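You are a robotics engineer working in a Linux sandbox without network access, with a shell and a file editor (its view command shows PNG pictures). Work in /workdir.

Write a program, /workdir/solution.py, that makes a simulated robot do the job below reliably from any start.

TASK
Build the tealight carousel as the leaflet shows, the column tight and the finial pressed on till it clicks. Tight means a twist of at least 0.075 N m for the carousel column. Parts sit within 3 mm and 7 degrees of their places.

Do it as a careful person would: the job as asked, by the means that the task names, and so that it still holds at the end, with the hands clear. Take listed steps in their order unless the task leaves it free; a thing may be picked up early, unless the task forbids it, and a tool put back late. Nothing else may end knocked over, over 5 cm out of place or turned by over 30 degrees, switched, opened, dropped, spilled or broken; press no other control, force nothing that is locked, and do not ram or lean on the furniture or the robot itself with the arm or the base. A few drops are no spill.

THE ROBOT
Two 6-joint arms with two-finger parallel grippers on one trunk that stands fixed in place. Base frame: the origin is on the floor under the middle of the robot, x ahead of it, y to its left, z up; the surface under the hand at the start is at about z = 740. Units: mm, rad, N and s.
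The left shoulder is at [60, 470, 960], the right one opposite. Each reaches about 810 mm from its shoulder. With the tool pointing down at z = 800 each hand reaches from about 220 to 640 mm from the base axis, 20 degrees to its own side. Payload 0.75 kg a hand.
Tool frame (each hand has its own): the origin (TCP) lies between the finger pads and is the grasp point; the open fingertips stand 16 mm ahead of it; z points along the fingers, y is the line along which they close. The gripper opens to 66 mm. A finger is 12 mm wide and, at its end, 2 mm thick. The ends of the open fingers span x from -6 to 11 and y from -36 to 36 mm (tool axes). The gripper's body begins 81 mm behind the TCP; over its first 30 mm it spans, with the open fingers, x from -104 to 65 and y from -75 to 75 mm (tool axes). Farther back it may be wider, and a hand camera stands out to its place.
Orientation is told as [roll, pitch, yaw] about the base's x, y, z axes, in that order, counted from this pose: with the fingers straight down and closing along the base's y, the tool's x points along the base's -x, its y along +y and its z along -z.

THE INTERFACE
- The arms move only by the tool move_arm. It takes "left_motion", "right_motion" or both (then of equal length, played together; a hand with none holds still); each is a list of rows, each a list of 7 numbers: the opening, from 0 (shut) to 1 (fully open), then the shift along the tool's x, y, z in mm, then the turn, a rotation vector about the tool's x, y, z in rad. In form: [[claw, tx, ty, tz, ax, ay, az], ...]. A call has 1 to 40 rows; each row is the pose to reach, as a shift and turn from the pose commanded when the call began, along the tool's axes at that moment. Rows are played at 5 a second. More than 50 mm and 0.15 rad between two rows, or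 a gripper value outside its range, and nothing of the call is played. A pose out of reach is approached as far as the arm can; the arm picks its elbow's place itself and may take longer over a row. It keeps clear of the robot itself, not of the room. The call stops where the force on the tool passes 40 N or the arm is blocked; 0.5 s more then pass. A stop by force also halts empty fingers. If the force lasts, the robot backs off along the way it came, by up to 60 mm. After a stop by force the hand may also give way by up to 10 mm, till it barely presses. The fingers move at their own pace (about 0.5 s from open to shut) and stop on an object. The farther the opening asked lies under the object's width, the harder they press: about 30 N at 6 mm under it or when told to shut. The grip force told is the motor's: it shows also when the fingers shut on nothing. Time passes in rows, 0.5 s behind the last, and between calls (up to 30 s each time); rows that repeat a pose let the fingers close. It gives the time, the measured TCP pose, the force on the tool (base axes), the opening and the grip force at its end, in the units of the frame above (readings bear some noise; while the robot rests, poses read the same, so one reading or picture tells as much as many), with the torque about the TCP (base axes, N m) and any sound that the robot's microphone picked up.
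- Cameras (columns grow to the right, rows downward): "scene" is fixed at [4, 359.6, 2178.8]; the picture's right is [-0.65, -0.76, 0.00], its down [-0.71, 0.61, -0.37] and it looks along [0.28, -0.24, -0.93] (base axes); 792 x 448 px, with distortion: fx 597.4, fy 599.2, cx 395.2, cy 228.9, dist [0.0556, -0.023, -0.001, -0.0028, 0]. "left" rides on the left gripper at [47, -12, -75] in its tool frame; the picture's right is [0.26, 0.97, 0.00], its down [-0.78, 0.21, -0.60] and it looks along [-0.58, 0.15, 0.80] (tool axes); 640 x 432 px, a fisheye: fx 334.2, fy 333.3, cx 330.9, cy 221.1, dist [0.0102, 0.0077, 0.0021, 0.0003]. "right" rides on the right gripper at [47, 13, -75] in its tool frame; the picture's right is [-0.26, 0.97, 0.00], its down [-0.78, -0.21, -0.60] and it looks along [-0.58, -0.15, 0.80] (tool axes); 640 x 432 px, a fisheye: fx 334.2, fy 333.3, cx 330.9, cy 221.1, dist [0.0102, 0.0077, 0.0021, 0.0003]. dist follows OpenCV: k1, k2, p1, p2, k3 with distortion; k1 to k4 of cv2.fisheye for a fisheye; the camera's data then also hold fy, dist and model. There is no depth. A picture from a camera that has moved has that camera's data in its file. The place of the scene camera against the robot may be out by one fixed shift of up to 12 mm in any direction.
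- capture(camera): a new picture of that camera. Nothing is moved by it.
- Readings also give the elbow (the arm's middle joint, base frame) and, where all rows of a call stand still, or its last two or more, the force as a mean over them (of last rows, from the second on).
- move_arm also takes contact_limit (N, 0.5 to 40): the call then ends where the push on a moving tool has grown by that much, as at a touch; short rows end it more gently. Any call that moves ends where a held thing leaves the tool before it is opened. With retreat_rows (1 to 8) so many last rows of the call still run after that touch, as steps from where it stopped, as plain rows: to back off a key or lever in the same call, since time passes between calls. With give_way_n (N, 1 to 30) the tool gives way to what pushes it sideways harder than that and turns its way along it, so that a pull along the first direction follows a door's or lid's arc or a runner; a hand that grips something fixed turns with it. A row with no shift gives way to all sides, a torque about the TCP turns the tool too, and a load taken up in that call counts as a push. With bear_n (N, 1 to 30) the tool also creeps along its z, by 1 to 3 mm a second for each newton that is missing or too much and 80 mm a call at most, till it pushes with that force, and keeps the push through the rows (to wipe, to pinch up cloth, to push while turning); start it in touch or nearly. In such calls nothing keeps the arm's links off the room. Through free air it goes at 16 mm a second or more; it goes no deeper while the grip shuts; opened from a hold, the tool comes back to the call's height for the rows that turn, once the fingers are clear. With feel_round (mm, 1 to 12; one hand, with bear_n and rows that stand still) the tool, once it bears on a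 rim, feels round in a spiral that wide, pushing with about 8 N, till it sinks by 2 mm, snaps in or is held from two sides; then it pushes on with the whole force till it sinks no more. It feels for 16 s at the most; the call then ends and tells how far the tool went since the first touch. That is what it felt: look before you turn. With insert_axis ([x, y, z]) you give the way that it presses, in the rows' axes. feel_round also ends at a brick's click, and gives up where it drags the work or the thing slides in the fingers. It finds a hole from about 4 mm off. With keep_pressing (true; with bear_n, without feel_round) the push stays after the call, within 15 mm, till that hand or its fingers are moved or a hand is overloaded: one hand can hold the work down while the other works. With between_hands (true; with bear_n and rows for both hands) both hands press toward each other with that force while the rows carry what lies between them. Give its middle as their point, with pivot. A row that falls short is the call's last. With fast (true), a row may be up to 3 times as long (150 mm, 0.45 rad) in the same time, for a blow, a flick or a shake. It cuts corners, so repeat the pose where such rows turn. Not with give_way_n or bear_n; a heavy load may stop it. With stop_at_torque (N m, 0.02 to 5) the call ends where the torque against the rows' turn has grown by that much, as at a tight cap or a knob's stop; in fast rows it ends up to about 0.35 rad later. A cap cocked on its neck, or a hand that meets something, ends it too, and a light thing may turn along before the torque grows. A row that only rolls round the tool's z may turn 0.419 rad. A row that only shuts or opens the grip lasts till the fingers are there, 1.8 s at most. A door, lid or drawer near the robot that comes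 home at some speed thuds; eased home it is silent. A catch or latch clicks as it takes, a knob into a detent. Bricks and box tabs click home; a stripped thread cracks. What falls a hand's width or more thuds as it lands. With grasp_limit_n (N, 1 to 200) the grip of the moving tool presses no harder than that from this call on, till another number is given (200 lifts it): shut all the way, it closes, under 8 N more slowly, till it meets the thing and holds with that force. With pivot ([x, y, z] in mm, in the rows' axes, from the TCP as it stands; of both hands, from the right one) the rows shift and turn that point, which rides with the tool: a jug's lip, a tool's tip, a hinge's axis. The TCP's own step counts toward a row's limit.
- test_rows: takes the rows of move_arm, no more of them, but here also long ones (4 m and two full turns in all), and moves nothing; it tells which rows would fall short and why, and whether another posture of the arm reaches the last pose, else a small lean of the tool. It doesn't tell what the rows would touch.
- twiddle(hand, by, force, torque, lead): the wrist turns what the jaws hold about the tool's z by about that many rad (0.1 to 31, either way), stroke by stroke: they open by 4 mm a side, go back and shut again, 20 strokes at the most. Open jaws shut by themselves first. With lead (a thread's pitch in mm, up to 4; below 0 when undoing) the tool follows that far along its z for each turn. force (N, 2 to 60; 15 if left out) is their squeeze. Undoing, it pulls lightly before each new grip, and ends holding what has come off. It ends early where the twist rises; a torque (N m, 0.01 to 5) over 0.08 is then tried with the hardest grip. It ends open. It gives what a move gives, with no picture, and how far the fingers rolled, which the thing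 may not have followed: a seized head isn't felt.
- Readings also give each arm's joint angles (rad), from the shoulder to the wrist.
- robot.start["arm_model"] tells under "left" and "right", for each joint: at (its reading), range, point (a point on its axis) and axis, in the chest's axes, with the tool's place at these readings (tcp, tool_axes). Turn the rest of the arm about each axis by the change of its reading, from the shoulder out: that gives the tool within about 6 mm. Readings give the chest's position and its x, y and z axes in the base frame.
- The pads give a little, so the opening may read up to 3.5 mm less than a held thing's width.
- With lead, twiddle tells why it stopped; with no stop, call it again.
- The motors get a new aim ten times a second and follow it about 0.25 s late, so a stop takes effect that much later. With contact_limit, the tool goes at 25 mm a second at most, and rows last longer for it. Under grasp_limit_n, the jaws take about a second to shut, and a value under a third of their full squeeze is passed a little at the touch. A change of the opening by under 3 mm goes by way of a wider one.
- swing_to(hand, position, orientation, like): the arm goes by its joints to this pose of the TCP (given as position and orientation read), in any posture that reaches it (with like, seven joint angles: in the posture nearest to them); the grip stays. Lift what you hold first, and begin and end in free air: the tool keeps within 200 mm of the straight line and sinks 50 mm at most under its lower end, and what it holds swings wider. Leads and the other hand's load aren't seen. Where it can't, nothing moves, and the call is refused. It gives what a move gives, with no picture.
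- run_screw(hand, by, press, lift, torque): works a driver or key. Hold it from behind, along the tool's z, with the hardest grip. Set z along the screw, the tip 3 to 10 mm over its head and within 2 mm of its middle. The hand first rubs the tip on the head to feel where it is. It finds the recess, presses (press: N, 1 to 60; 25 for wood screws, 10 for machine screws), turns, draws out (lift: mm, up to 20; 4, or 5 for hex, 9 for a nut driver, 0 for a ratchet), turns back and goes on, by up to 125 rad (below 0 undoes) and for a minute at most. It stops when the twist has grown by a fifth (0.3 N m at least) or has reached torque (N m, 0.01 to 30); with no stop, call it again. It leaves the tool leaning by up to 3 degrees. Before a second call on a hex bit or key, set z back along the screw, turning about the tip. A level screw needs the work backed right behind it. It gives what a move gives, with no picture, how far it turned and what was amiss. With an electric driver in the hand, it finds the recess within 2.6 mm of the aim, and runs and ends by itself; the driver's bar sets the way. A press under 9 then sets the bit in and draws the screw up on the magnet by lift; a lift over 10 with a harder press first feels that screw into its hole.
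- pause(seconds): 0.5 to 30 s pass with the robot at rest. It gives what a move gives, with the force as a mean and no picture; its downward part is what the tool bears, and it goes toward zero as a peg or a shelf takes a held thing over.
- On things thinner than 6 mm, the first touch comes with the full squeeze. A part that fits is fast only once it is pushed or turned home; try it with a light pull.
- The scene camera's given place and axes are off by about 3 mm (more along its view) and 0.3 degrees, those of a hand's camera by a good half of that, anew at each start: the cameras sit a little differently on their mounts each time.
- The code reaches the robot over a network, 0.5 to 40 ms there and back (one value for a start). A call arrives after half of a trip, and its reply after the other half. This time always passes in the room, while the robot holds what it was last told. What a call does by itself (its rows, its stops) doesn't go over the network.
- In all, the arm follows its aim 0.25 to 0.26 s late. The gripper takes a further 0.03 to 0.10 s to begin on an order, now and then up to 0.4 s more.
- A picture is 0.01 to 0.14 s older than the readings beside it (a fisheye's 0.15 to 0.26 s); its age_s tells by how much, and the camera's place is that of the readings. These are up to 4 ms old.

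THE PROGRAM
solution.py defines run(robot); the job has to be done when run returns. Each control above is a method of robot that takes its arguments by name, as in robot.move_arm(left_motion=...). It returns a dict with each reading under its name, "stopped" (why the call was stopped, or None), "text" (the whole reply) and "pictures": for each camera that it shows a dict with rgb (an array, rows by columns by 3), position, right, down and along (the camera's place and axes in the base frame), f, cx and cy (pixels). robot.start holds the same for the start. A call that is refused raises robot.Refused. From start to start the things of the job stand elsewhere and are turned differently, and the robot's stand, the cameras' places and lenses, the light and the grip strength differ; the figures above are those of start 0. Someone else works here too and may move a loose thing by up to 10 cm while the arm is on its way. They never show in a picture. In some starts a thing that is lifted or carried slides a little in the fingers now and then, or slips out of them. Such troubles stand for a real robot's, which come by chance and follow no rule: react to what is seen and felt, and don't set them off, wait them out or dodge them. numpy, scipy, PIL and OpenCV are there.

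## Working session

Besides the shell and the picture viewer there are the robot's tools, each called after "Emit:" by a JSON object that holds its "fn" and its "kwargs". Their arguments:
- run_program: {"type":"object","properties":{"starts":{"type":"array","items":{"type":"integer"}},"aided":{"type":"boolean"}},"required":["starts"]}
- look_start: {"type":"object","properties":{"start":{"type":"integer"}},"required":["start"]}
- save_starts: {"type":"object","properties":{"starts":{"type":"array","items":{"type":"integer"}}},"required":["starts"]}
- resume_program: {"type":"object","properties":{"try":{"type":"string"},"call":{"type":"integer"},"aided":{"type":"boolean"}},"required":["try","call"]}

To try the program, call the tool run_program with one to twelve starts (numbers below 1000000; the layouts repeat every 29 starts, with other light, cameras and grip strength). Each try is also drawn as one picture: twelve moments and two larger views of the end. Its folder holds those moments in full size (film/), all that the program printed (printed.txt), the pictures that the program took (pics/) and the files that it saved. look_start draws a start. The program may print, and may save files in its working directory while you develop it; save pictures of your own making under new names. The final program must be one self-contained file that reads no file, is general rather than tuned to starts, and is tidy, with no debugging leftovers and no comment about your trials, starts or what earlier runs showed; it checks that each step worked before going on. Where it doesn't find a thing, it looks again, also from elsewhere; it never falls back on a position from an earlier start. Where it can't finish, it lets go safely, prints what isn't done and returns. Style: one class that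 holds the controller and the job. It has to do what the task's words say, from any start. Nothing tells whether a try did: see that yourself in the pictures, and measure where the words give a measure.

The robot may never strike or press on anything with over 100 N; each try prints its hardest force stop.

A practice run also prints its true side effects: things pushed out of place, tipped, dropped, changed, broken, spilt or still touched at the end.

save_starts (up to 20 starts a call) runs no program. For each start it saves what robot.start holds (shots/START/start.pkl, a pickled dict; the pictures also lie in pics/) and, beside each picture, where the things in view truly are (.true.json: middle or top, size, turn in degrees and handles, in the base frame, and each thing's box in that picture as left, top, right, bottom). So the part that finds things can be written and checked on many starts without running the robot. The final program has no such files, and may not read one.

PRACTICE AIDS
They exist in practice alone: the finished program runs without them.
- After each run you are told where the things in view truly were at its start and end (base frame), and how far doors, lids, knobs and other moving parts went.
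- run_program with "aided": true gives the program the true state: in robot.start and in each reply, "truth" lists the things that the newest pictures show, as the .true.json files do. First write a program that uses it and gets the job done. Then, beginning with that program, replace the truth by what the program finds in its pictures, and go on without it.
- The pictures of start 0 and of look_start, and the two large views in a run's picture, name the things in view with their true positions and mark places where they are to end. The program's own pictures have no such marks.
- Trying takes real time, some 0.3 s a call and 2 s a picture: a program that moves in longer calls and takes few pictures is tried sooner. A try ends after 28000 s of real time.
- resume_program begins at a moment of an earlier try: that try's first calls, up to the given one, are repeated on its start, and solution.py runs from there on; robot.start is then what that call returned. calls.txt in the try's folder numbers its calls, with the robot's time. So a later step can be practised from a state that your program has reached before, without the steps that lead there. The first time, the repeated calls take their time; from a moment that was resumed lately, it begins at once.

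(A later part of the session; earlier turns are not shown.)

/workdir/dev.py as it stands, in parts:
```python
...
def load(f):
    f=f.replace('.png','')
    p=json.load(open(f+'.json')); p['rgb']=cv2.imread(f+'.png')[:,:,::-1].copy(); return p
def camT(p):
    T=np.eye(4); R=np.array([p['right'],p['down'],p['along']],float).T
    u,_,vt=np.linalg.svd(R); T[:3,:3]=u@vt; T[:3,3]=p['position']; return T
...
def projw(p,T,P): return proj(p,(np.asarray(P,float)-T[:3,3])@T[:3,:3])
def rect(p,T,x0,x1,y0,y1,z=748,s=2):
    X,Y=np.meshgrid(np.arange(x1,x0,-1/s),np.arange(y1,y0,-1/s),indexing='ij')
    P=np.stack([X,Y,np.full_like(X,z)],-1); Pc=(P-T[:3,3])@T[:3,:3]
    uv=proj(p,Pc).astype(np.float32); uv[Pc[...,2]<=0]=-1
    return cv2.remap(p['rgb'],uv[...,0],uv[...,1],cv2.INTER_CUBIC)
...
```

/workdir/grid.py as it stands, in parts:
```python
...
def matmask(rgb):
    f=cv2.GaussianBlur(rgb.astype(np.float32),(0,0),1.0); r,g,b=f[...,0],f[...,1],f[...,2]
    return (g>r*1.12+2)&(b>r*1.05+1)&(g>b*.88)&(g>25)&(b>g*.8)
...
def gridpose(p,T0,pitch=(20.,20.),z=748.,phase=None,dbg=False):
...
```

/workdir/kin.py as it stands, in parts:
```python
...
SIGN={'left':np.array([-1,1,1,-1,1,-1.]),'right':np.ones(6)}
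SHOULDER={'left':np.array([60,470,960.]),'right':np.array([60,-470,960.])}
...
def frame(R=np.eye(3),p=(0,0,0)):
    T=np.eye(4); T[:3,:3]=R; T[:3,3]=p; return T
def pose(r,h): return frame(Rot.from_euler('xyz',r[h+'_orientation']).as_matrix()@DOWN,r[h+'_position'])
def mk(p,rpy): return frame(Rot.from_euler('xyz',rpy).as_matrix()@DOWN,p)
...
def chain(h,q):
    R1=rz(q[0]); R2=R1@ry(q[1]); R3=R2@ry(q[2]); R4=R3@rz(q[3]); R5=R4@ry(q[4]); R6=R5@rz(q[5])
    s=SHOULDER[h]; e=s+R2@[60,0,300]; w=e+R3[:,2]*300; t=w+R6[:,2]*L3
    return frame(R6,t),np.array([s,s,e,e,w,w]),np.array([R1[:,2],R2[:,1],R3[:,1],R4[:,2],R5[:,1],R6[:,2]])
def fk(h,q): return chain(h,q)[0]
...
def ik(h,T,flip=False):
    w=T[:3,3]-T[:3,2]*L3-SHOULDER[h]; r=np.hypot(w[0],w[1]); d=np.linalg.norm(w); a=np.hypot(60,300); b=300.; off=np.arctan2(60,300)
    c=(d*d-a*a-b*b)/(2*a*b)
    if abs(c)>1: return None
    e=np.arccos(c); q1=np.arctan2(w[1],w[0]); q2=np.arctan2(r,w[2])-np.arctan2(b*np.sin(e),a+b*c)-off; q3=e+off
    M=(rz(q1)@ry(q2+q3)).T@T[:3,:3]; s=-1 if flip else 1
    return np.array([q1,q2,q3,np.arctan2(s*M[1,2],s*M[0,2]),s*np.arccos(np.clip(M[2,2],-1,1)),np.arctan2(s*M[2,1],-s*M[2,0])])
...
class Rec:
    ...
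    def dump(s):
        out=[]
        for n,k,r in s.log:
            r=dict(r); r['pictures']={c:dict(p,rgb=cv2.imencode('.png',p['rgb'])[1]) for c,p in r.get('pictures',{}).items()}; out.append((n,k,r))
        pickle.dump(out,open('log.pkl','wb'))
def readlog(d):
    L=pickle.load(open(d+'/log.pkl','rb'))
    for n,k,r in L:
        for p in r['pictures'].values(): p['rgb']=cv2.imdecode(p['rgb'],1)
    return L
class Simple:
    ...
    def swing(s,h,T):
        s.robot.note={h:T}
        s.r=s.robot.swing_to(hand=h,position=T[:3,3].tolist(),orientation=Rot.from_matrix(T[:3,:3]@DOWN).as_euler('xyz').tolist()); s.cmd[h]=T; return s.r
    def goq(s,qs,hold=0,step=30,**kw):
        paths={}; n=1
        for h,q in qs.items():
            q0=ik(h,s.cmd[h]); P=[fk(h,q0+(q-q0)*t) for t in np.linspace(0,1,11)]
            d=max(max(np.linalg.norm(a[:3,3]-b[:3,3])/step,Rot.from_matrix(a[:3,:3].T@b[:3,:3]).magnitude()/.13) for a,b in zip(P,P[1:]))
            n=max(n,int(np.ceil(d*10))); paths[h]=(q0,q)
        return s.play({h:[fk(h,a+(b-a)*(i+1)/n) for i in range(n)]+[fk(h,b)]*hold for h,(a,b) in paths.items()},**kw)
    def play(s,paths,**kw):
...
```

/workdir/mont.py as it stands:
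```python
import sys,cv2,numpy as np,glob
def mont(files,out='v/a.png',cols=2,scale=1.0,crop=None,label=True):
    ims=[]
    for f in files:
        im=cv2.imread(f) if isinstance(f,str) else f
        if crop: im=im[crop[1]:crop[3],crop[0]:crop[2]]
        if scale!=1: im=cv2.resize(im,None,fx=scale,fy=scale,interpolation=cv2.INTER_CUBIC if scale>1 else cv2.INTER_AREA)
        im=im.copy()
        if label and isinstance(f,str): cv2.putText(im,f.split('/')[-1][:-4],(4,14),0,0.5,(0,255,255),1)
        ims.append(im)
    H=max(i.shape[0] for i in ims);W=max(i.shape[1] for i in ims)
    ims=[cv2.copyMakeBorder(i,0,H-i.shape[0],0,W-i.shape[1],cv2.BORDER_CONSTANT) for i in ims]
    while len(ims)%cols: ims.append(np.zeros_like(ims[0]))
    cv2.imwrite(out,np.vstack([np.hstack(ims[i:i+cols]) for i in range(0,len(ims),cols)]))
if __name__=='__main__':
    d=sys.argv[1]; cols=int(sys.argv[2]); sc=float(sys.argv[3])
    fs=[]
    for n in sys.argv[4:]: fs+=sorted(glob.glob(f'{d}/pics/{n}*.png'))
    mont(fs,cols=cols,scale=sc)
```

View /workdir/v/a.png

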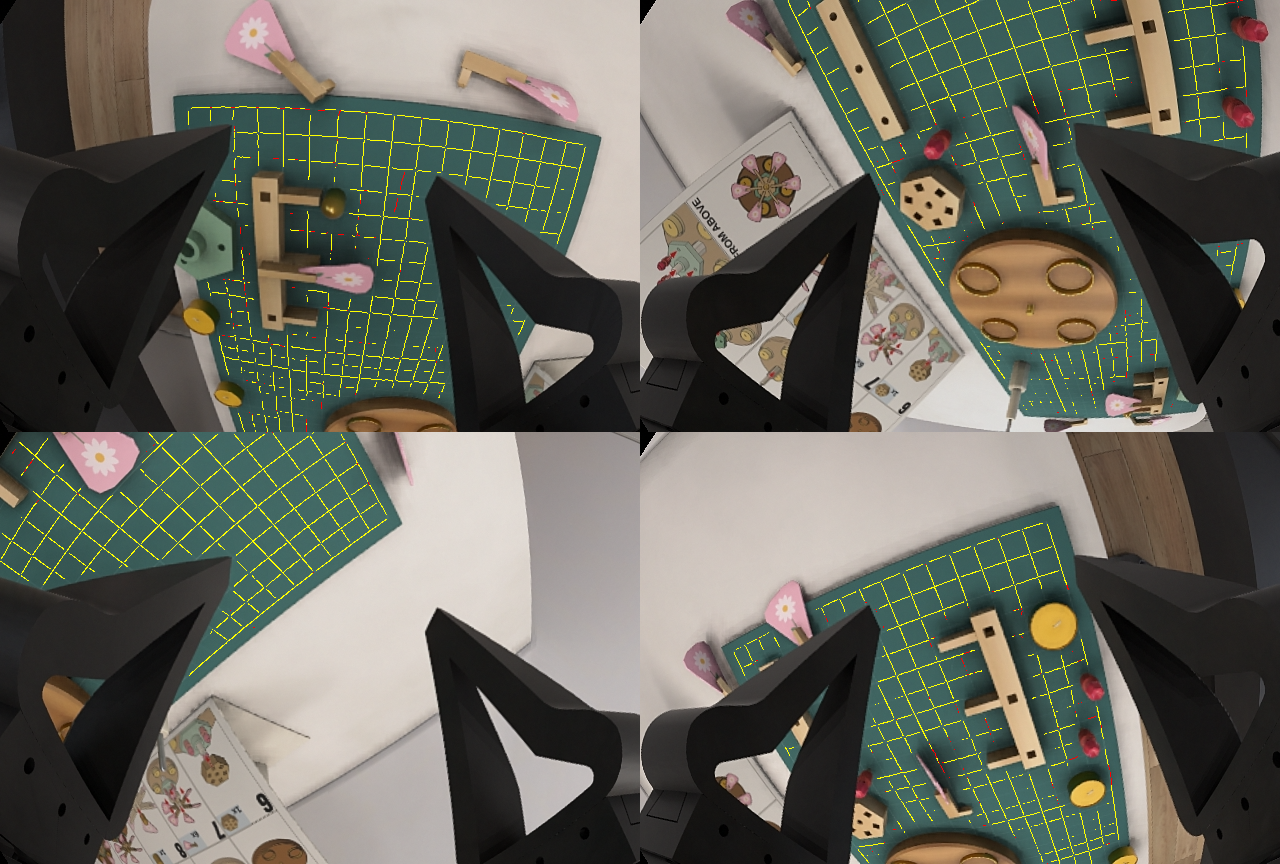

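```bash
cd /workdir; cat > an2.py <<'EOF'
from grid import *
def major(p,T,o):
    # contrast of each line, sampled across it on the mat plane
    L=np.log(p['rgb'].astype(np.float32).sum(2)+20); k=np.abs(o['r'])<.7; X=o['X'][k]; ax=o['ax'][k]; E=np.eye(3)[ax]
    def samp(d):
        uv=projw(p,T,X+E*d).astype(np.float32); return cv2.remap(L,uv[None,:,0],uv[None,:,1],cv2.INTER_LINEAR)[0]
    c=np.mean([samp(d) for d in np.linspace(-1.5,1.5,7)],0)-(samp(-3)+samp(3))/2
    idx=np.round(X[np.arange(len(X)),ax]/20).astype(int)%5
    return np.array([[np.median(c[(ax==a)&(idx==j)]) if ((ax==a)&(idx==j)).sum()>15 else np.nan for j in range(5)] for a in (0,1)])
if __name__=='__main__':
  out=[]
  for d in ['runs/005_start0','runs/005_start5','runs/005_start8','runs/005_start12']:
    L=readlog(d); last=None
    for n,k,r in L:
        if 'left_position' in r: last=r
        for c,p in r['pictures'].items():
            if c=='scene': continue
            T0=camT(p)
            try: T,ph,o=gridpose(p,T0,phase=(0,0))
            except Exception as e: print(d,'fail',e); continue
            m=major(p,T,o)*1000; j=np.nanargmax(m,1); T[:2,3]-=j*20; T[:2,3]-=np.round((T[:2,3]-T0[:2,3])/100)*100
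            s=-np.sort(-m,1); out.append((d,c,pose(last,c),T0,T,last))
            if len(out)%9==0: print(d,c,T[:3,3]-T0[:3,3],o['n'],'%.2f'%o['inl'],s[0],s[1])
  pickle.dump(out,open('cal.pkl','wb'))
EOF
python3 an2.py
```

```text
runs/005_start0 left [44.39 -1.38  0.96] 6353 0.98 [45.23 36.73 34.48 33.11 31.39] [56.07 33.76 33.2  28.53 28.3 ]
runs/005_start0 right [-19.38  -0.37   0.45] 923 0.90 [61.4  55.56 35.77 34.51 28.74] [56.98 33.   32.07 29.61 25.69]
runs/005_start0 left [46.6  -1.15  2.52] 5274 0.97 [42.21 35.89 35.13 34.52 33.23] [56.34 34.92 31.26 31.07 28.57]
runs/005_start0 right [43.04  1.36 -1.19] 3345 0.96 [55.34 37.58 32.39 32.35 31.97] [52.35 34.05 30.44 30.18 26.64]
runs/005_start0 left [43.61 -2.15  0.46] 4248 0.97 [51.29 39.17 36.27 34.64 33.23] [56.15 35.31 34.67 33.71 32.13]
runs/005_start0 right [43.02  0.43 -1.32] 2378 0.95 [54.52 42.91 36.3  34.08 32.02] [54.71 37.48 33.9  29.25 26.09]
runs/005_start0 left [-35.    -2.64   1.06] 4236 0.97 [51.56 48.83 32.92 30.08 28.78] [56.65 34.25 31.09 28.04 24.18]
runs/005_start0 right [23.54  1.27 -1.91] 2469 0.93 [58.4  38.1  33.02 30.32 29.62] [54.72 30.96 30.27 29.75 27.8 ]
runs/005_start0 left [46.43 -1.95  2.33] 5252 0.97 [45.06 36.65 36.13 34.47 34.15] [56.36 34.74 28.44 28.24 27.92]
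runs/005_start5 right [18.17 49.82  1.51] 3512 0.97 [50.02 37.54 35.43 31.19 30.56] [54.88 33.77 30.82 29.   28.68]
runs/005_start5 left [-31.38 -46.37   4.75] 5049 0.94 [43.28 40.72 37.85 35.42 32.48] [53.48 33.85 33.19 30.98 30.97]
runs/005_start5 right [ 18.5  -47.51   3.05] 4640 0.95 [50.01 46.68 35.4  30.62 29.79] [55.75 32.52 32.23 29.68 29.1 ]
runs/005_start5 left [-37.98 -43.88   1.16] 2622 0.97 [55.95 53.7  36.09 32.06 30.47] [55.02 35.09 34.1  30.09 29.97]
runs/005_start5 right [16.84 48.92 -1.14] 3799 0.96 [50.71 36.11 35.86 35.05 34.73] [55.1  32.76 30.87 30.69 28.35]
runs/005_start5 left [ -1.93 -27.88   1.96] 1713 0.97 [50.04 36.47 32.83 29.75 29.57] [37.55 34.95 25.15 21.6    nan]
runs/005_start5 right [-10.34 -48.5   -2.29] 2199 0.97 [58.32 33.36 32.51 32.02 31.83] [57.09 36.13 33.3  26.43 25.45]
runs/005_start5 left [-13.24 -32.02   1.81] 4510 0.49 [52.48 37.09 32.07 31.96 30.94] [59.2  36.69 34.06 25.53 23.63]
runs/005_start5 right [-10.53 -43.13  -2.91] 3452 0.96 [53.19 44.02 32.81 32.57 29.66] [54.38 36.82 35.42 32.04 26.09]
runs/005_start8 left [ 9.14  2.09 -0.99] 4846 0.94 [46.33 44.45 43.44 30.58 29.97] [48.03 31.69 31.28 28.16 26.55]
runs/005_start8 right [-47.94  -1.43   1.33] 3286 0.97 [52.64 51.   31.01 29.13 27.65] [56.36 34.04 29.17 27.84 24.5 ]
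runs/005_start8 left [-9.8   3.26 -2.06] 4939 0.93 [42.43 42.31 36.88 35.17 34.83] [48.85 32.03 29.4  28.02 27.47]
runs/005_start8 right [43.92 -7.44 -1.87] 3260 0.93 [48.94 41.58 35.79 34.32 29.24] [42.97 34.08 27.66 25.56 25.19]
runs/005_start8 left [48.1   0.22 -2.18] 4238 0.91 [38.65 34.43 32.94 32.08 31.18] [44.03 34.52 34.31 27.22 23.  ]
runs/005_start8 right [46.03 -4.46 -4.07] 3719 0.93 [48.32 38.62 33.46 28.38 26.75] [49.03 35.32 32.07 27.24 20.77]
runs/005_start8 left [47.7   4.08 -2.62] 4883 0.94 [43.87 41.34 32.94 32.4  29.46] [48.45 32.17 30.64 27.13 25.24]
runs/005_start8 right [-30.08  -2.36   2.85] 2810 0.92 [56.72 56.02 32.32 31.09 30.63] [54.49 32.85 28.64 28.43 24.25]
runs/005_start8 left [30.32  5.31  2.28] 4035 0.93 [49.88 35.9  35.38 33.46 32.91] [52.64 32.65 31.7  27.69 27.07]
runs/005_start12 right [23.61 -4.19 -1.81] 4005 0.95 [45.01 40.66 39.86 38.25 33.8 ] [49.18 35.28 28.85 27.54 26.35]
runs/005_start12 left [-32.55   1.53  -0.44] 3001 0.98 [51.63 49.35 31.04 29.52 29.2 ] [56.15 35.87 33.14 23.9  22.46]
runs/005_start12 right [-37.65  -6.63  -2.56] 3118 0.95 [47.52 44.08 41.65 37.86 32.24] [58.12 35.99 35.03 28.71 26.16]
runs/005_start12 left [48.9   2.69 -0.99] 6578 0.95 [40.43 37.26 37.25 32.02 31.19] [54.64 31.59 31.08 31.03 26.8 ]
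runs/005_start12 right [47.38 37.49  7.32] 1614 0.95 [52.19 43.07 32.96 32.73 28.18] [36.45 35.12 25.66 23.54   nan]
runs/005_start12 left [47.88  2.74  0.37] 2501 0.97 [47.3  35.48 32.2  30.48 28.46] [52.06 32.22 31.08 23.26 21.96]
runs/005_start12 right [26.69 -8.45  2.36] 2420 0.97 [55.24 49.   39.82 34.33 31.94] [53.   36.18 31.92 28.5  28.29]
runs/005_start12 left [-32.09   3.76  -1.07] 3425 0.96 [55.65 48.19 30.5  30.28 29.05] [56.38 33.43 30.6  30.45 24.93]
runs/005_start12 right [42.03 -2.76 -0.75] 2578 0.96 [48.64 41.   38.12 37.71 31.58] [52.31 36.64 32.7  27.07 26.18]
```

```bash
cd /workdir; cat > an3.py <<'EOF'
from an2 import *
L=readlog('runs/005_start0'); acc=[]
for n,k,r in L:
    for c,p in r['pictures'].items():
        if c=='scene': continue
        T0=camT(p); T1=T0.copy(); T1[:2,3]+=(2,0) if c=='left' else (0,0)
        T,ph,o=gridpose(p,T1,phase=(16,0))
        im=rect(p,T,250,660,-420,420,s=1.5); m=cv2.erode(matmask(im).astype(np.uint8),np.ones((3,3)))>0
        g=np.log(im.astype(np.float32).sum(2)+20); gb=cv2.GaussianBlur(g*m,(0,0),6)/(cv2.GaussianBlur(m*1.,(0,0),6)+1e-6); acc.append(np.where(m,g-gb,np.nan).astype(np.float16))
        if len(acc)<30: print(c,T[:3,3]-T0[:3,3])
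A=np.nanmedian(np.array(acc),0).astype(np.float32); cv2.imwrite('v/a.png',np.nan_to_num(np.clip(100+A*1200,0,255)).astype(np.uint8))
EOF
python3 an3.py 2>/dev/null
```

```text
right [-0.04  1.24 -2.35]
left [ 1.78 19.2   2.78]
left [ 1.23 -0.91  0.83]
right [1.75 1.06 1.02]
left [-0.64 -2.17  0.65]
right [3.35 1.04 0.34]
left [ 2.62 -1.1   1.74]
right [-18.06   0.86   0.83]
left [ 0.39 -1.38  0.96]
right [-0.09  3.21 -0.83]
left [ 0.01 -1.69  1.11]
right [-0.07  1.31 -1.91]
left [ 1.6  -2.6   1.75]
right [  2.8  -19.68   0.99]
left [ 1.39 -2.44  1.56]
right [-0.48  2.25 -1.45]
left [ 1.43 16.16  0.82]
right [ -3.38 -20.37   0.45]
left [ 1.13 -0.35  0.76]
right [-0.58  1.25 -1.59]
left [ 0.39 -0.55  0.95]
right [0.84 1.23 0.55]
left [ 1.51 19.16  0.92]
right [-0.6   1.78 -1.92]
left [ 1.23 -1.74  1.06]
right [ 1.9   0.16 -0.7 ]
left [ 2.6  -1.15  2.52]
right [-0.61 -0.29 -1.51]
left [ 3.76 -0.98  0.93]
```

View /workdir/v/a.png

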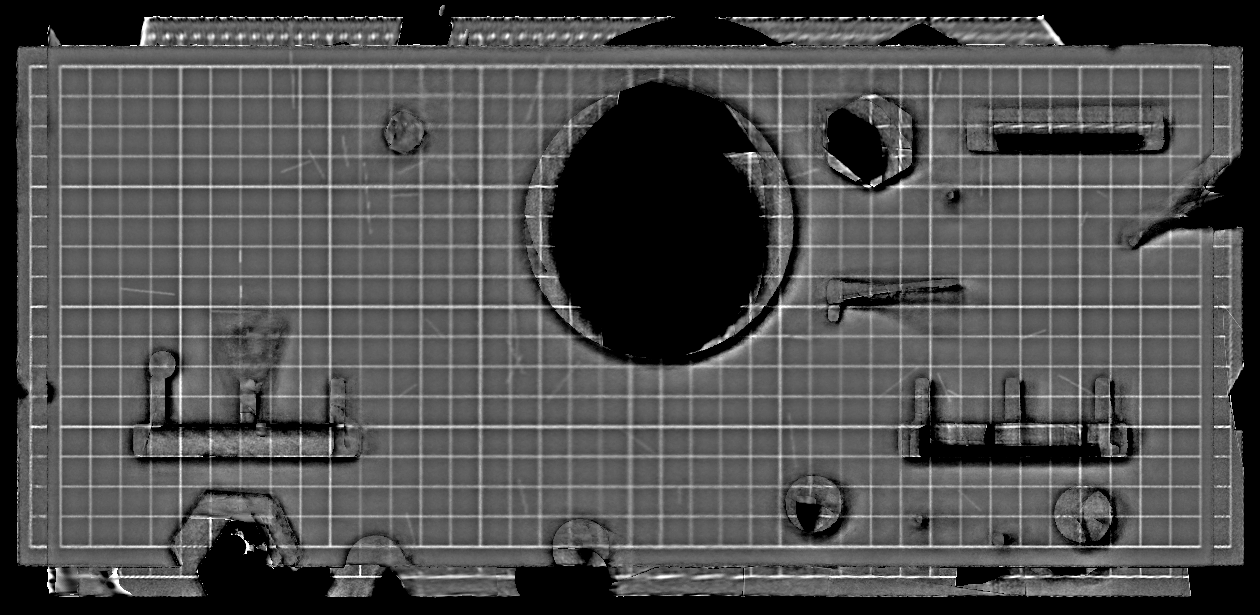

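```bash
cd /workdir; cat > an4.py <<'EOF'
from grid import *
out=[]
for d in ['runs/005_start0','runs/005_start5','runs/005_start8','runs/005_start12']:
    L=readlog(d); last=None; prev={}; dirs={}
    for i,(n,k,r) in enumerate(L):
        if 'left_position' in r:
            for h in SIGN:
                q=ik(h,pose(r,h))
                if h in prev: dirs[h]=np.where(np.abs(q-prev[h])>.02,np.sign(q-prev[h]),dirs.get(h,np.zeros(6)))
                prev[h]=q
            last=r
        for c,p in r['pictures'].items():
            if c=='scene' or n=='start': continue
            T0=camT(p)
            try: T,ph,o=gridpose(p,T0,phase=(0,0))
            except Exception as e: print(d,'fail',e); continue
            if o['inl']>.85 and o['n']>1500: out.append((d,c,pose(last,c),T0,T,dirs[c].copy()))
pickle.dump(out,open('cal.pkl','wb'))
EOF
python3 an4.py; cat > an5.py <<'EOF'
from grid import *
from scipy.optimize import least_squares
D=pickle.load(open('cal.pkl','rb'))
def se3(x): return frame(Rot.from_rotvec(x[3:]).as_matrix(),x[:3])
MOUNT={}
for h,s in (('left',-1),('right',1)):
    r=pickle.load(open('shots/0/start.pkl','rb')); MOUNT[h]=np.linalg.inv(pose(r,h))@camT(r['pictures'][h])
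def grav(h,q):
    T,P,A=chain(h,q); w=P[4]; e=P[2]; s=P[0]; z=T[:3,2]
    ms=[(0.8,(s+e)/2,2),(0.6,(e+w)/2,4),(0.9,w+z*80,5)]
    return np.array([sum(m*9.81*np.cross(c-P[j],[0,0,-1])@A[j] for m,c,n in ms if j<n) for j in range(6)])/1000
if __name__=='__main__':
 for d in sorted({x[0] for x in D}):
  for h in SIGN:
    S=[x for x in D if x[0]==d and x[1]==h]
    M=[np.linalg.inv(x[2])@x[3] for x in S]
    Q=[ik(h,x[3]@np.linalg.inv(MOUNT[h])) for x in S]; G=[grav(h,q) for q in Q]
    z=np.mean([np.exp(2j*np.pi*(x[4][:2,3]-x[3][:2,3])/20) for x in S],0); ph=np.angle(z)/2/np.pi*20
    def res(x,lev):
        o=[]
        for s,q,g in zip(S,Q,G):
            dq=x[:6]/1000+(g*x[6:12]/1000 if lev>0 else 0)+(s[5]*x[24:30]/1000 if lev>1 else 0)
            T=fk(h,q+dq)@np.linalg.inv(fk(h,q))@s[3]@se3(np.r_[x[12:15],x[15:18]/1000])
            B=se3(np.r_[0,0,0,x[21:24]/1000]); T[:3,3]-=SHOULDER[h]; T=B@T; T[:3,3]+=SHOULDER[h]+x[18:21]
            e=s[4][:3,3]-T[:3,3]-np.r_[ph,0]; e[:2]=(e[:2]+10)%20-10
            o.append(np.r_[e,Rot.from_matrix(s[4][:3,:3]@T[:3,:3].T).as_rotvec()*200])
        return np.array(o)
    print(d,h,len(S),'phase',ph,'raw',res(np.zeros(30),0).std(0),'meanrot',res(np.zeros(30),0).mean(0)[3:]/200*57.3)
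    for lev in (0,1,2):
        f=least_squares(lambda x:np.r_[res(x,lev).ravel(),x*.01],np.zeros(30)); x=f.x
        print('  ',lev,'res',res(x,lev).std(0)) 
    print('   off',x[:6],'sag',x[6:12],'\n   mount',x[12:18],'base',x[18:24],'lash',x[24:])
EOF
python3 an5.py
```

```text
runs/005_start0 left 40 phase [ 5.27 -1.49] raw [1.04 0.95 0.55 1.46 1.07 0.44] meanrot [-0.37 -0.48  1.25]
   0 res [0.39 0.37 0.23 0.26 0.21 0.31]
   1 res [0.36 0.36 0.23 0.25 0.22 0.31]
   2 res [0.31 0.31 0.23 0.25 0.21 0.26]
   off [ -0.35  -9.84 -11.7    2.48  -5.41 -12.18] sag [ 0.   -0.12  1.3  -4.86 -4.57  0.  ] 
   mount [-0.49  0.46 -2.    0.35  7.58 -9.51] base [-1.71  1.24 -2.21  2.28 11.85 -0.36] lash [-0.53 -0.16 -0.39 -0.62 -0.54 -0.93]
runs/005_start0 right 39 phase [4.56 0.99] raw [1.45 0.96 1.16 0.81 0.85 0.99] meanrot [-1.   -1.04  0.95]
   0 res [0.35 0.34 0.3  0.33 0.38 0.54]
   1 res [0.34 0.34 0.29 0.32 0.36 0.53]
   2 res [0.28 0.32 0.26 0.31 0.34 0.44]
   off [  3.34   4.33   6.77 -20.3   -7.24  -1.3 ] sag [-0.   -0.05 -1.25  2.37  4.45  0.  ] 
   mount [-0.86  0.21 -1.68 -3.5   2.62  0.4 ] base [ 0.53 -0.08 -1.21 -2.52 -7.35  3.31] lash [-0.03 -0.44 -0.98 -0.6  -0.57 -1.64]
runs/005_start12 left 39 phase [8.28 2.85] raw [0.63 1.2  1.25 0.65 0.83 1.14] meanrot [-0.86  1.36  1.76]
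   0 res [0.31 0.48 0.26 0.37 0.3  0.54]
   1 res [0.3  0.48 0.23 0.36 0.29 0.54]
   2 res [0.27 0.45 0.22 0.31 0.25 0.37]
   off [  2.95 -16.39  -8.46 -22.17  19.05  -9.28] sag [-0.    0.31  1.98 -3.8  -0.49  0.  ] 
   mount [ 1.68 -1.33  0.05 -0.49  7.   -6.48] base [ 2.1  -0.98 -2.24  2.42 11.34  2.93] lash [-0.07 -0.64 -1.04 -1.02 -0.88 -2.01]
runs/005_start12 right 38 phase [ 5.98 -5.24] raw [2.4  2.13 3.43 2.49 5.65 2.04] meanrot [ 5.07  1.11 -0.93]
   0 res [0.44 0.34 0.27 0.28 0.25 0.44]
   1 res [0.43 0.33 0.26 0.26 0.26 0.44]
   2 res [0.38 0.33 0.25 0.25 0.27 0.39]
   off [-13.15  -8.28  -9.51  82.16 -13.46 -22.55] sag [-0.   -0.03  0.6  -4.63 -2.56 -0.  ] 
   mount [ -0.73   1.18  -3.08   0.    14.39 -17.37] base [ -4.31   0.62  -3.13   7.49  10.41 -13.17] lash [-0.44 -0.16 -0.46 -0.82 -0.02 -0.71]
runs/005_start5 left 34 phase [ 2.2  -5.91] raw [4.03 2.67 2.68 3.59 2.32 2.8 ] meanrot [ 1.91  2.2  -3.93]
   0 res [0.59 0.49 0.51 0.45 0.45 0.64]
   1 res [0.6  0.47 0.45 0.45 0.47 0.64]
   2 res [0.48 0.45 0.45 0.46 0.42 0.47]
   off [ -0.94   0.65 -17.24  10.41  57.89  30.24] sag [-0.   -0.12  4.28 -3.05 -4.52  0.  ] 
   mount [  2.72   1.07   0.52   0.26 -16.07  25.56] base [ 5.41 -4.74 -0.97  4.72  1.27 -0.93] lash [-0.96 -0.31 -0.35 -0.69 -0.27 -2.05]
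runs/005_start5 right 39 phase [-6.43 -9.56] raw [3.95 2.97 2.04 3.33 2.13 1.37] meanrot [-2.5  -1.67  5.44]
   0 res [0.47 0.35 0.36 0.25 0.25 0.38]
   1 res [0.43 0.35 0.34 0.25 0.26 0.39]
   2 res [0.36 0.32 0.31 0.24 0.25 0.33]
   off [  8.2    0.3  -15.28 -51.09  -2.7  -32.86] sag [-0.   -0.19  2.87 -2.02 -6.01  0.  ] 
   mount [ -2.76  -0.21  -2.04  -5.53  16.81 -28.28] base [ 0.3   1.38 -2.93 -5.4   2.17  8.2 ] lash [-0.37 -0.41 -0.99 -0.13 -1.07 -1.19]
runs/005_start8 left 40 phase [9.17 3.4 ] raw [1.17 1.7  1.73 3.26 3.66 1.32] meanrot [-2.15  1.37 -1.72]
   0 res [0.38 0.47 0.28 0.31 0.34 0.44]
   1 res [0.39 0.46 0.27 0.32 0.33 0.43]
   2 res [0.37 0.41 0.27 0.32 0.33 0.29]
   off [  5.82  -9.21   3.24 -38.68  11.74  29.08] sag [ 0.    0.27 -0.94 -5.49  2.49 -0.  ] 
   mount [  0.2    0.73   1.37  -1.33 -18.01  22.82] base [ 0.21 -1.4  -1.36  0.15  4.74  5.82] lash [-0.13 -0.32 -0.5  -0.94 -0.21 -1.67]
runs/005_start8 right 36 phase [-8.14 -3.54] raw [4.31 2.77 2.93 4.02 3.98 2.96] meanrot [ 1.11  3.38 -6.74]
   0 res [0.52 0.53 0.4  0.44 0.4  0.32]
   1 res [0.52 0.54 0.4  0.4  0.39 0.31]
   2 res [0.49 0.54 0.41 0.4  0.38 0.25]
   off [ -6.76   1.36 -18.83  42.85  52.76  46.48] sag [-0.   -0.24  1.65 -0.03 -1.16 -0.  ] 
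   mount [  1.77   0.52  -0.74   1.49 -25.45  38.89] base [ 0.93  0.55 -2.47  6.13  8.39 -6.73] lash [-0.24 -0.04 -0.2  -0.95  0.11 -1.08]
```

```bash
cd /workdir; cat > solution.py <<'EOF'
import sys; sys.path.insert(0,'/workdir')
from kin import *
def run(robot):
    robot=Rec(robot); s=Simple(robot)
    try:
        for h,y in (('left',1),('right',-1)): s.swing(h,mk([380,250*y,980],[0,0,0]))
        P={'left':mk([380,120,900],[0,0,0]),'right':mk([380,-330,850],[0,0,0])}
        Q={h:ik(h,P[h]) for h in P}
        s.goq(Q,hold=2)
        seq=list(range(0,22,2))+list(range(18,-32,-2))+list(range(-28,22,2))
        for a in seq: s.play({h:[fk(h,Q[h]+a/1000+np.array([0,-.012,-.008,0,0,0]))] for h in Q})
        for i in range(4): s.play({h:[s.cmd[h]] for h in Q})
        for a in (-20,20,-12,12,-10,10,0,30,0,-30,0):
            s.play({h:[fk(h,Q[h]+a/1000+np.array([0,-.012,-.008,0,0,0]))] for h in Q})
            for i in range(2): s.play({h:[s.cmd[h]] for h in Q})
    finally: robot.dump()
EOF
cat > plot.py <<'EOF'
import cv2,numpy as np
def plot(panels,f='v/a.png',W=620,H=260,cols=2):
    ims=[]
    C=[(0,0,220),(0,150,0),(220,0,0),(0,140,200),(200,0,200),(120,120,0)]
    for title,curves in panels:
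        im=np.full((H,W,3),255,np.uint8); X=np.concatenate([c[0] for c in curves]); Y=np.concatenate([c[1] for c in curves])
        x0,x1,y0,y1=X.min(),X.max()+1e-9,Y.min(),Y.max()+1e-9
        tp=lambda x,y:(int(45+(x-x0)/(x1-x0)*(W-55)),int(H-20-(y-y0)/(y1-y0)*(H-40)))
        for v in np.linspace(y0,y1,6): cv2.line(im,tp(x0,v),tp(x1,v),(225,225,225)); cv2.putText(im,'%.4g'%round(v,2),(0,tp(x0,v)[1]+4),0,.38,(0,0,0))
        for v in np.linspace(x0,x1,6): cv2.line(im,tp(v,y0),tp(v,y1),(225,225,225)); cv2.putText(im,'%.4g'%round(v,2),(tp(v,y0)[0]-20,H-4),0,.38,(0,0,0))
        for k,c in enumerate(curves):
            P=[tp(a,b) for a,b in zip(c[0],c[1])]
            if len(c)<3: cv2.polylines(im,[np.array(P)],False,C[k%6],1,cv2.LINE_AA)
            for q in P: cv2.circle(im,q,2 if len(P)<400 else 0,C[k%6],-1)
        cv2.putText(im,title,(50,13),0,.45,(0,0,0)); ims.append(im)
    while len(ims)%cols: ims.append(ims[0]*0)
    cv2.imwrite(f,np.vstack([np.hstack(ims[i:i+cols]) for i in range(0,len(ims),cols)]))
EOF
```

```text
(no output)
```

Emit:
{"fn": "run_program", "kwargs": {"starts": [0]}}

```text
start 0: the program ran to its end; ended at 76 s after 101 calls; force stops 0; side effects: none; picture: runs/006_start0/film.png
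truly, at the start (base frame, mm): beeswax tealight middle [293.0, 33.0, 756.0], turned 152.0 degrees; beeswax tealight middle [282.0, 170.0, 756.0], turned 135.0 degrees; beeswax tealight middle [322.0, -122.0, 756.0], turned -161.0 degrees; beeswax tealight middle [315.0, -302.0, 756.0], turned -165.0 degrees; carousel base middle [509.0, -19.0, 764.0], turned 175.0 degrees; green deck middle [293.0, 264.0, 761.0], turned -4.0 degrees; wooden tulip middle [527.0, -213.0, 767.0], turned -109.0 degrees; wooden tulip middle [299.0, -246.0, 767.0], turned 76.0 degrees; wooden tulip middle [312.0, -192.0, 767.0], turned -148.0 degrees; vane hub middle [564.0, -160.0, 758.0], turned -90.0 degrees; card vane middle [370.0, 420.0, 747.0], turned 138.0 degrees; card vane middle [405.0, 255.0, 769.0], turned 0.0 degrees; card vane middle [542.0, 413.0, 754.0], turned -13.0 degrees; card vane middle [456.0, -175.0, 762.0], turned -95.0 degrees; card vane middle [645.0, -360.0, 758.0], turned -86.0 degrees; card vane middle [517.0, -369.0, 752.0], turned -67.0 degrees
truly, at the end (base frame, mm): beeswax tealight middle [293.0, 33.0, 756.0], turned 152.0 degrees; beeswax tealight middle [282.0, 170.0, 756.0], turned 135.0 degrees; beeswax tealight middle [322.0, -122.0, 756.0], turned -161.0 degrees; beeswax tealight middle [315.0, -302.0, 756.0], turned -165.0 degrees; carousel base middle [509.0, -19.0, 764.0], turned 175.0 degrees; green deck middle [293.0, 264.0, 761.0], turned -4.0 degrees; wooden tulip middle [527.0, -213.0, 767.0], turned -109.0 degrees; wooden tulip middle [299.0, -246.0, 767.0], turned 76.0 degrees; wooden tulip middle [312.0, -192.0, 767.0], turned -148.0 degrees; vane hub middle [564.0, -160.0, 758.0], turned -90.0 degrees; card vane middle [370.0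, 420.0, 747.0], turned 138.0 degrees; card vane middle [405.0, 255.0, 769.0], turned 0.0 degrees; card vane middle [542.0, 413.0, 754.0], turned -13.0 degrees; card vane middle [456.0, -175.0, 762.0], turned -95.0 degrees; card vane middle [645.0, -360.0, 758.0], turned -86.0 degrees; card vane middle [517.0, -369.0, 752.0], turned -67.0 degrees
```

```bash
cd /workdir; cat > an6.py <<'EOF'
from kin import *; from plot import plot; import glob
L=readlog(sorted(glob.glob('runs/*_start0'))[-1]); pan=[]
for h in ['left']:
    S=[(r['time_s'],ik(h,k['note'][h]),ik(h,pose(r,h)),r) for n,k,r in L if n=='move_arm'][1:]
    t=np.array([s[0] for s in S]); C=np.array([s[1] for s in S]); Q=np.array([s[2] for s in S]); q0=C[-1]
    for j in range(6): pan.append((f'{h} j{j}',[(t,(C[:,j]-q0[j])*1000),(t,(Q[:,j]-q0[j])*1000)]))
plot(pan,W=900,H=300)
EOF
python3 an6.py
```

```text
(no output)
```

View /workdir/v/a.png

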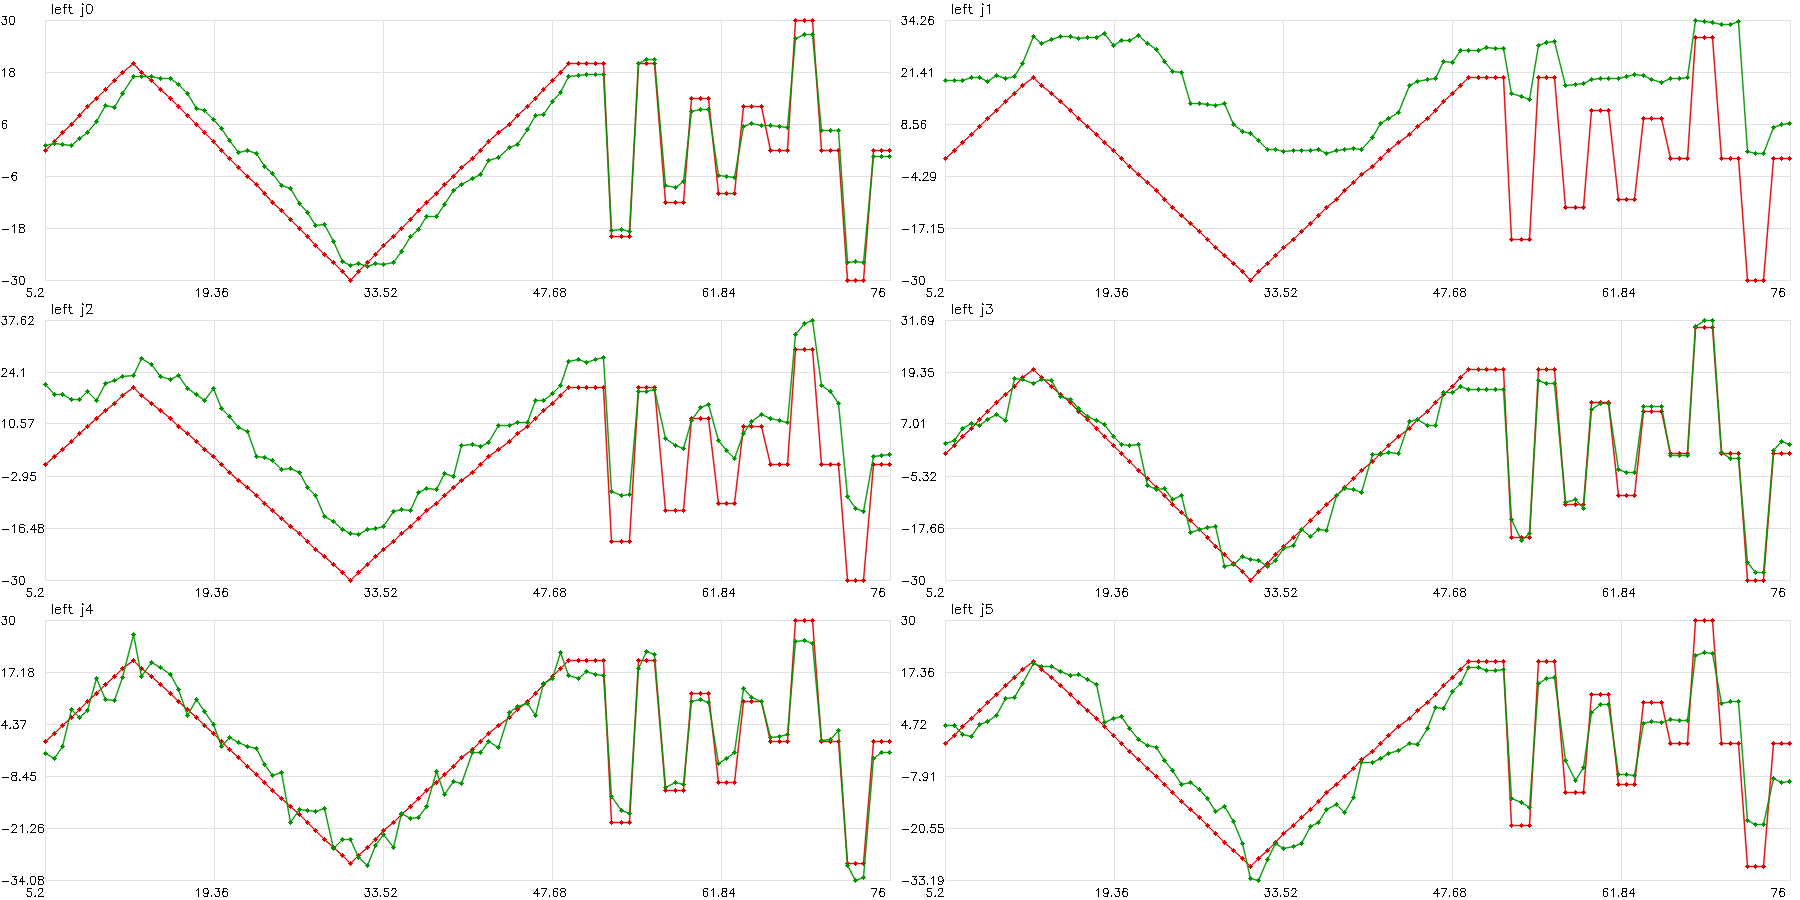

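```bash
cd /workdir; cat > an7.py <<'EOF'
from an5 import *
for h in SIGN: print(h,MOUNT[h].round(4).tolist())
Ms={h:[] for h in SIGN}
for x in D: Ms[x[1]].append(np.linalg.inv(x[2])@x[3])
for h in SIGN:
    M=np.array(Ms[h]); print(h,np.median(M,0).round(4).tolist(),M.std(0)[:3,3]); u,_,vt=np.linalg.svd(M.mean(0)[:3,:3]); MOUNT[h]=frame(u@vt,np.median(M,0)[:3,3])
sig=np.r_[15,15,15,50,50,50, .01,.3,2,4,4,.01, 2,2,2,3,3,3, 30,30,5,8,8,.01, 1,1,1,1,1,2]
for d in sorted({x[0] for x in D}):
  for h in SIGN:
    S=[x for x in D if x[0]==d and x[1]==h]
    Q=[ik(h,x[3]@np.linalg.inv(MOUNT[h])) for x in S]; G=[grav(h,q) for q in Q]
    z=np.mean([np.exp(2j*np.pi*(x[4][:2,3]-x[3][:2,3])/20) for x in S],0); ph=np.angle(z)/2/np.pi*20
    def res(x):
        o=[]
        for s,q,g in zip(S,Q,G):
            dq=x[:6]/1000+g*x[6:12]/1000+s[5]*x[24:30]/1000
            T=fk(h,q+dq)@frame(np.eye(3),x[12:15])@MOUNT[h]@se3(np.r_[0,0,0,x[15:18]/1000])
            B=se3(np.r_[0,0,0,x[21:24]/1000]); T[:3,3]-=SHOULDER[h]; T=B@T; T[:3,3]+=SHOULDER[h]+x[18:21]
            e=s[4][:3,3]-T[:3,3]; e[:2]=(e[:2]+10)%20-10
            o.append(np.r_[e,Rot.from_matrix(s[4][:3,:3]@T[:3,:3].T).as_rotvec()*200])
        return np.array(o)
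    x0=np.zeros(30); x0[18:20]=ph
    x=least_squares(lambda x:np.r_[res(x).ravel()/.35,x/sig],x0).x
    print(d,h,'res',res(x).std(0),'\n   off',x[:6],'sag',x[6:12],'\n   mount',x[12:18],'base',x[18:24])
EOF
python3 an7.py; python3 - <<'EOF'
import sys; sys.path.insert(0,'/workdir')
from mont import *
import os; os.chdir('/workdir')
a=[cv2.imread('runs/005_start8/pics/'+sorted(os.listdir('runs/005_start8/pics'))[i]) for i in range(7,40,2)]
m=np.median([x for x,f in zip(a,sorted(os.listdir('runs/005_start8/pics'))[7:40:2]) if 'right' in f],0)
cv2.imwrite('v/a.png',cv2.resize((np.clip((m/255)**.5*1.3,0,1)*255).astype(np.uint8),None,fx=2,fy=2))
EOF
```

```text
left [[0.255, -0.7763, -0.5765, 47.9291], [0.967, 0.2046, 0.1522, -11.8163], [-0.0002, -0.5963, 0.8028, -75.2481], [0.0, 0.0, 0.0, 1.0]]
right [[-0.2571, -0.7762, -0.5757, 46.3993], [0.9664, -0.207, -0.1525, 12.7556], [-0.0008, -0.5956, 0.8033, -76.2998], [0.0, 0.0, 0.0, 1.0]]
left [[0.2562, -0.776, -0.5764, 47.5775], [0.9666, 0.2059, 0.1525, -12.4759], [0.0003, -0.5963, 0.8028, -75.2297], [0.0, 0.0, 0.0, 1.0]] [0.48 0.66 0.26]
right [[-0.2557, -0.7763, -0.5762, 46.8767], [0.9668, -0.2053, -0.1528, 12.71], [0.0003, -0.5961, 0.8029, -76.2055], [0.0, 0.0, 0.0, 1.0]] [0.56 0.51 0.26]
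runs/005_start0 left res [0.31 0.31 0.23 0.25 0.21 0.26] 
   off [ -0.67  -9.47 -10.08   2.41  -5.42 -24.19] sag [-0.   -0.07  0.86 -3.3  -2.89 -0.  ] 
   mount [ 0.83 -0.1  -1.78  0.35  0.33  0.12] base [ 3.6  -0.28 -2.11  1.91 11.07 -0.  ]
runs/005_start0 right res [0.28 0.32 0.27 0.31 0.34 0.44] 
   off [  6.61   4.39   5.14 -20.34  -7.46  -2.66] sag [ 0.   -0.07 -0.74  1.85  3.35  0.  ] 
   mount [ 1.01 -0.55 -1.49 -3.47  1.81  1.45] base [ 5.06  0.91 -1.18 -2.59 -7.13  0.  ]
runs/005_start12 left res [0.26 0.45 0.23 0.32 0.25 0.37] 
   off [  5.91 -14.79  -7.62 -22.13  18.8  -18.33] sag [-0.    0.24  1.69 -2.41  0.02 -0.  ] 
   mount [ 1.54  1.8   0.9  -0.47  1.56  0.78] base [10.32  1.88 -2.05  1.98 10.64  0.  ]
runs/005_start12 right res [0.38 0.33 0.26 0.26 0.27 0.39] 
   off [-26.32  -7.88  -8.42  82.21 -13.47 -44.87] sag [-0.   -0.01  0.35 -2.96 -1.78 -0.  ] 
   mount [ 0.77  0.58 -3.1   0.01  1.01  0.5 ] base [ 1.74 -4.61 -3.06  7.81  9.73 -0.  ]
runs/005_start5 left res [0.49 0.44 0.47 0.46 0.42 0.47] 
   off [ -1.82   0.16 -12.2   10.41  58.1   60.29] sag [ 0.   -0.02  2.77 -1.86 -2.2   0.  ] 
   mount [-0.75  1.54 -0.2   0.29  1.87  1.48] base [  7.66 -10.71  -1.01   4.47   0.92  -0.  ]
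runs/005_start5 right res [0.38 0.32 0.31 0.23 0.25 0.33] 
   off [ 16.35  -0.   -12.34 -51.13  -2.42 -65.56] sag [-0.   -0.09  1.95 -1.2  -3.97 -0.  ] 
   mount [ 1.69 -0.68 -1.48 -5.35 -2.67 -2.13] base [-6.12 -8.15 -2.95 -5.17  1.76  0.  ]
runs/005_start8 left res [0.37 0.42 0.27 0.32 0.33 0.29] 
   off [ 11.68  -7.56   1.52 -38.67  11.27  57.84] sag [-0.    0.19 -0.35 -3.46  1.82 -0.  ] 
   mount [-1.67 -0.76  0.74 -1.3  -0.87 -0.23] base [ 9.37  1.99 -1.15 -0.29  3.89  0.  ]
runs/005_start8 right res [0.5  0.54 0.4  0.4  0.38 0.25] 
   off [-13.52   0.46 -16.17  42.97  53.02  92.48] sag [-0.   -0.13  0.86  0.54 -0.41 -0.  ] 
   mount [ 0.17 -0.46 -0.87  1.4   1.94  1.92] base [-7.15 -2.96 -2.54  6.1   8.22 -0.  ]
```

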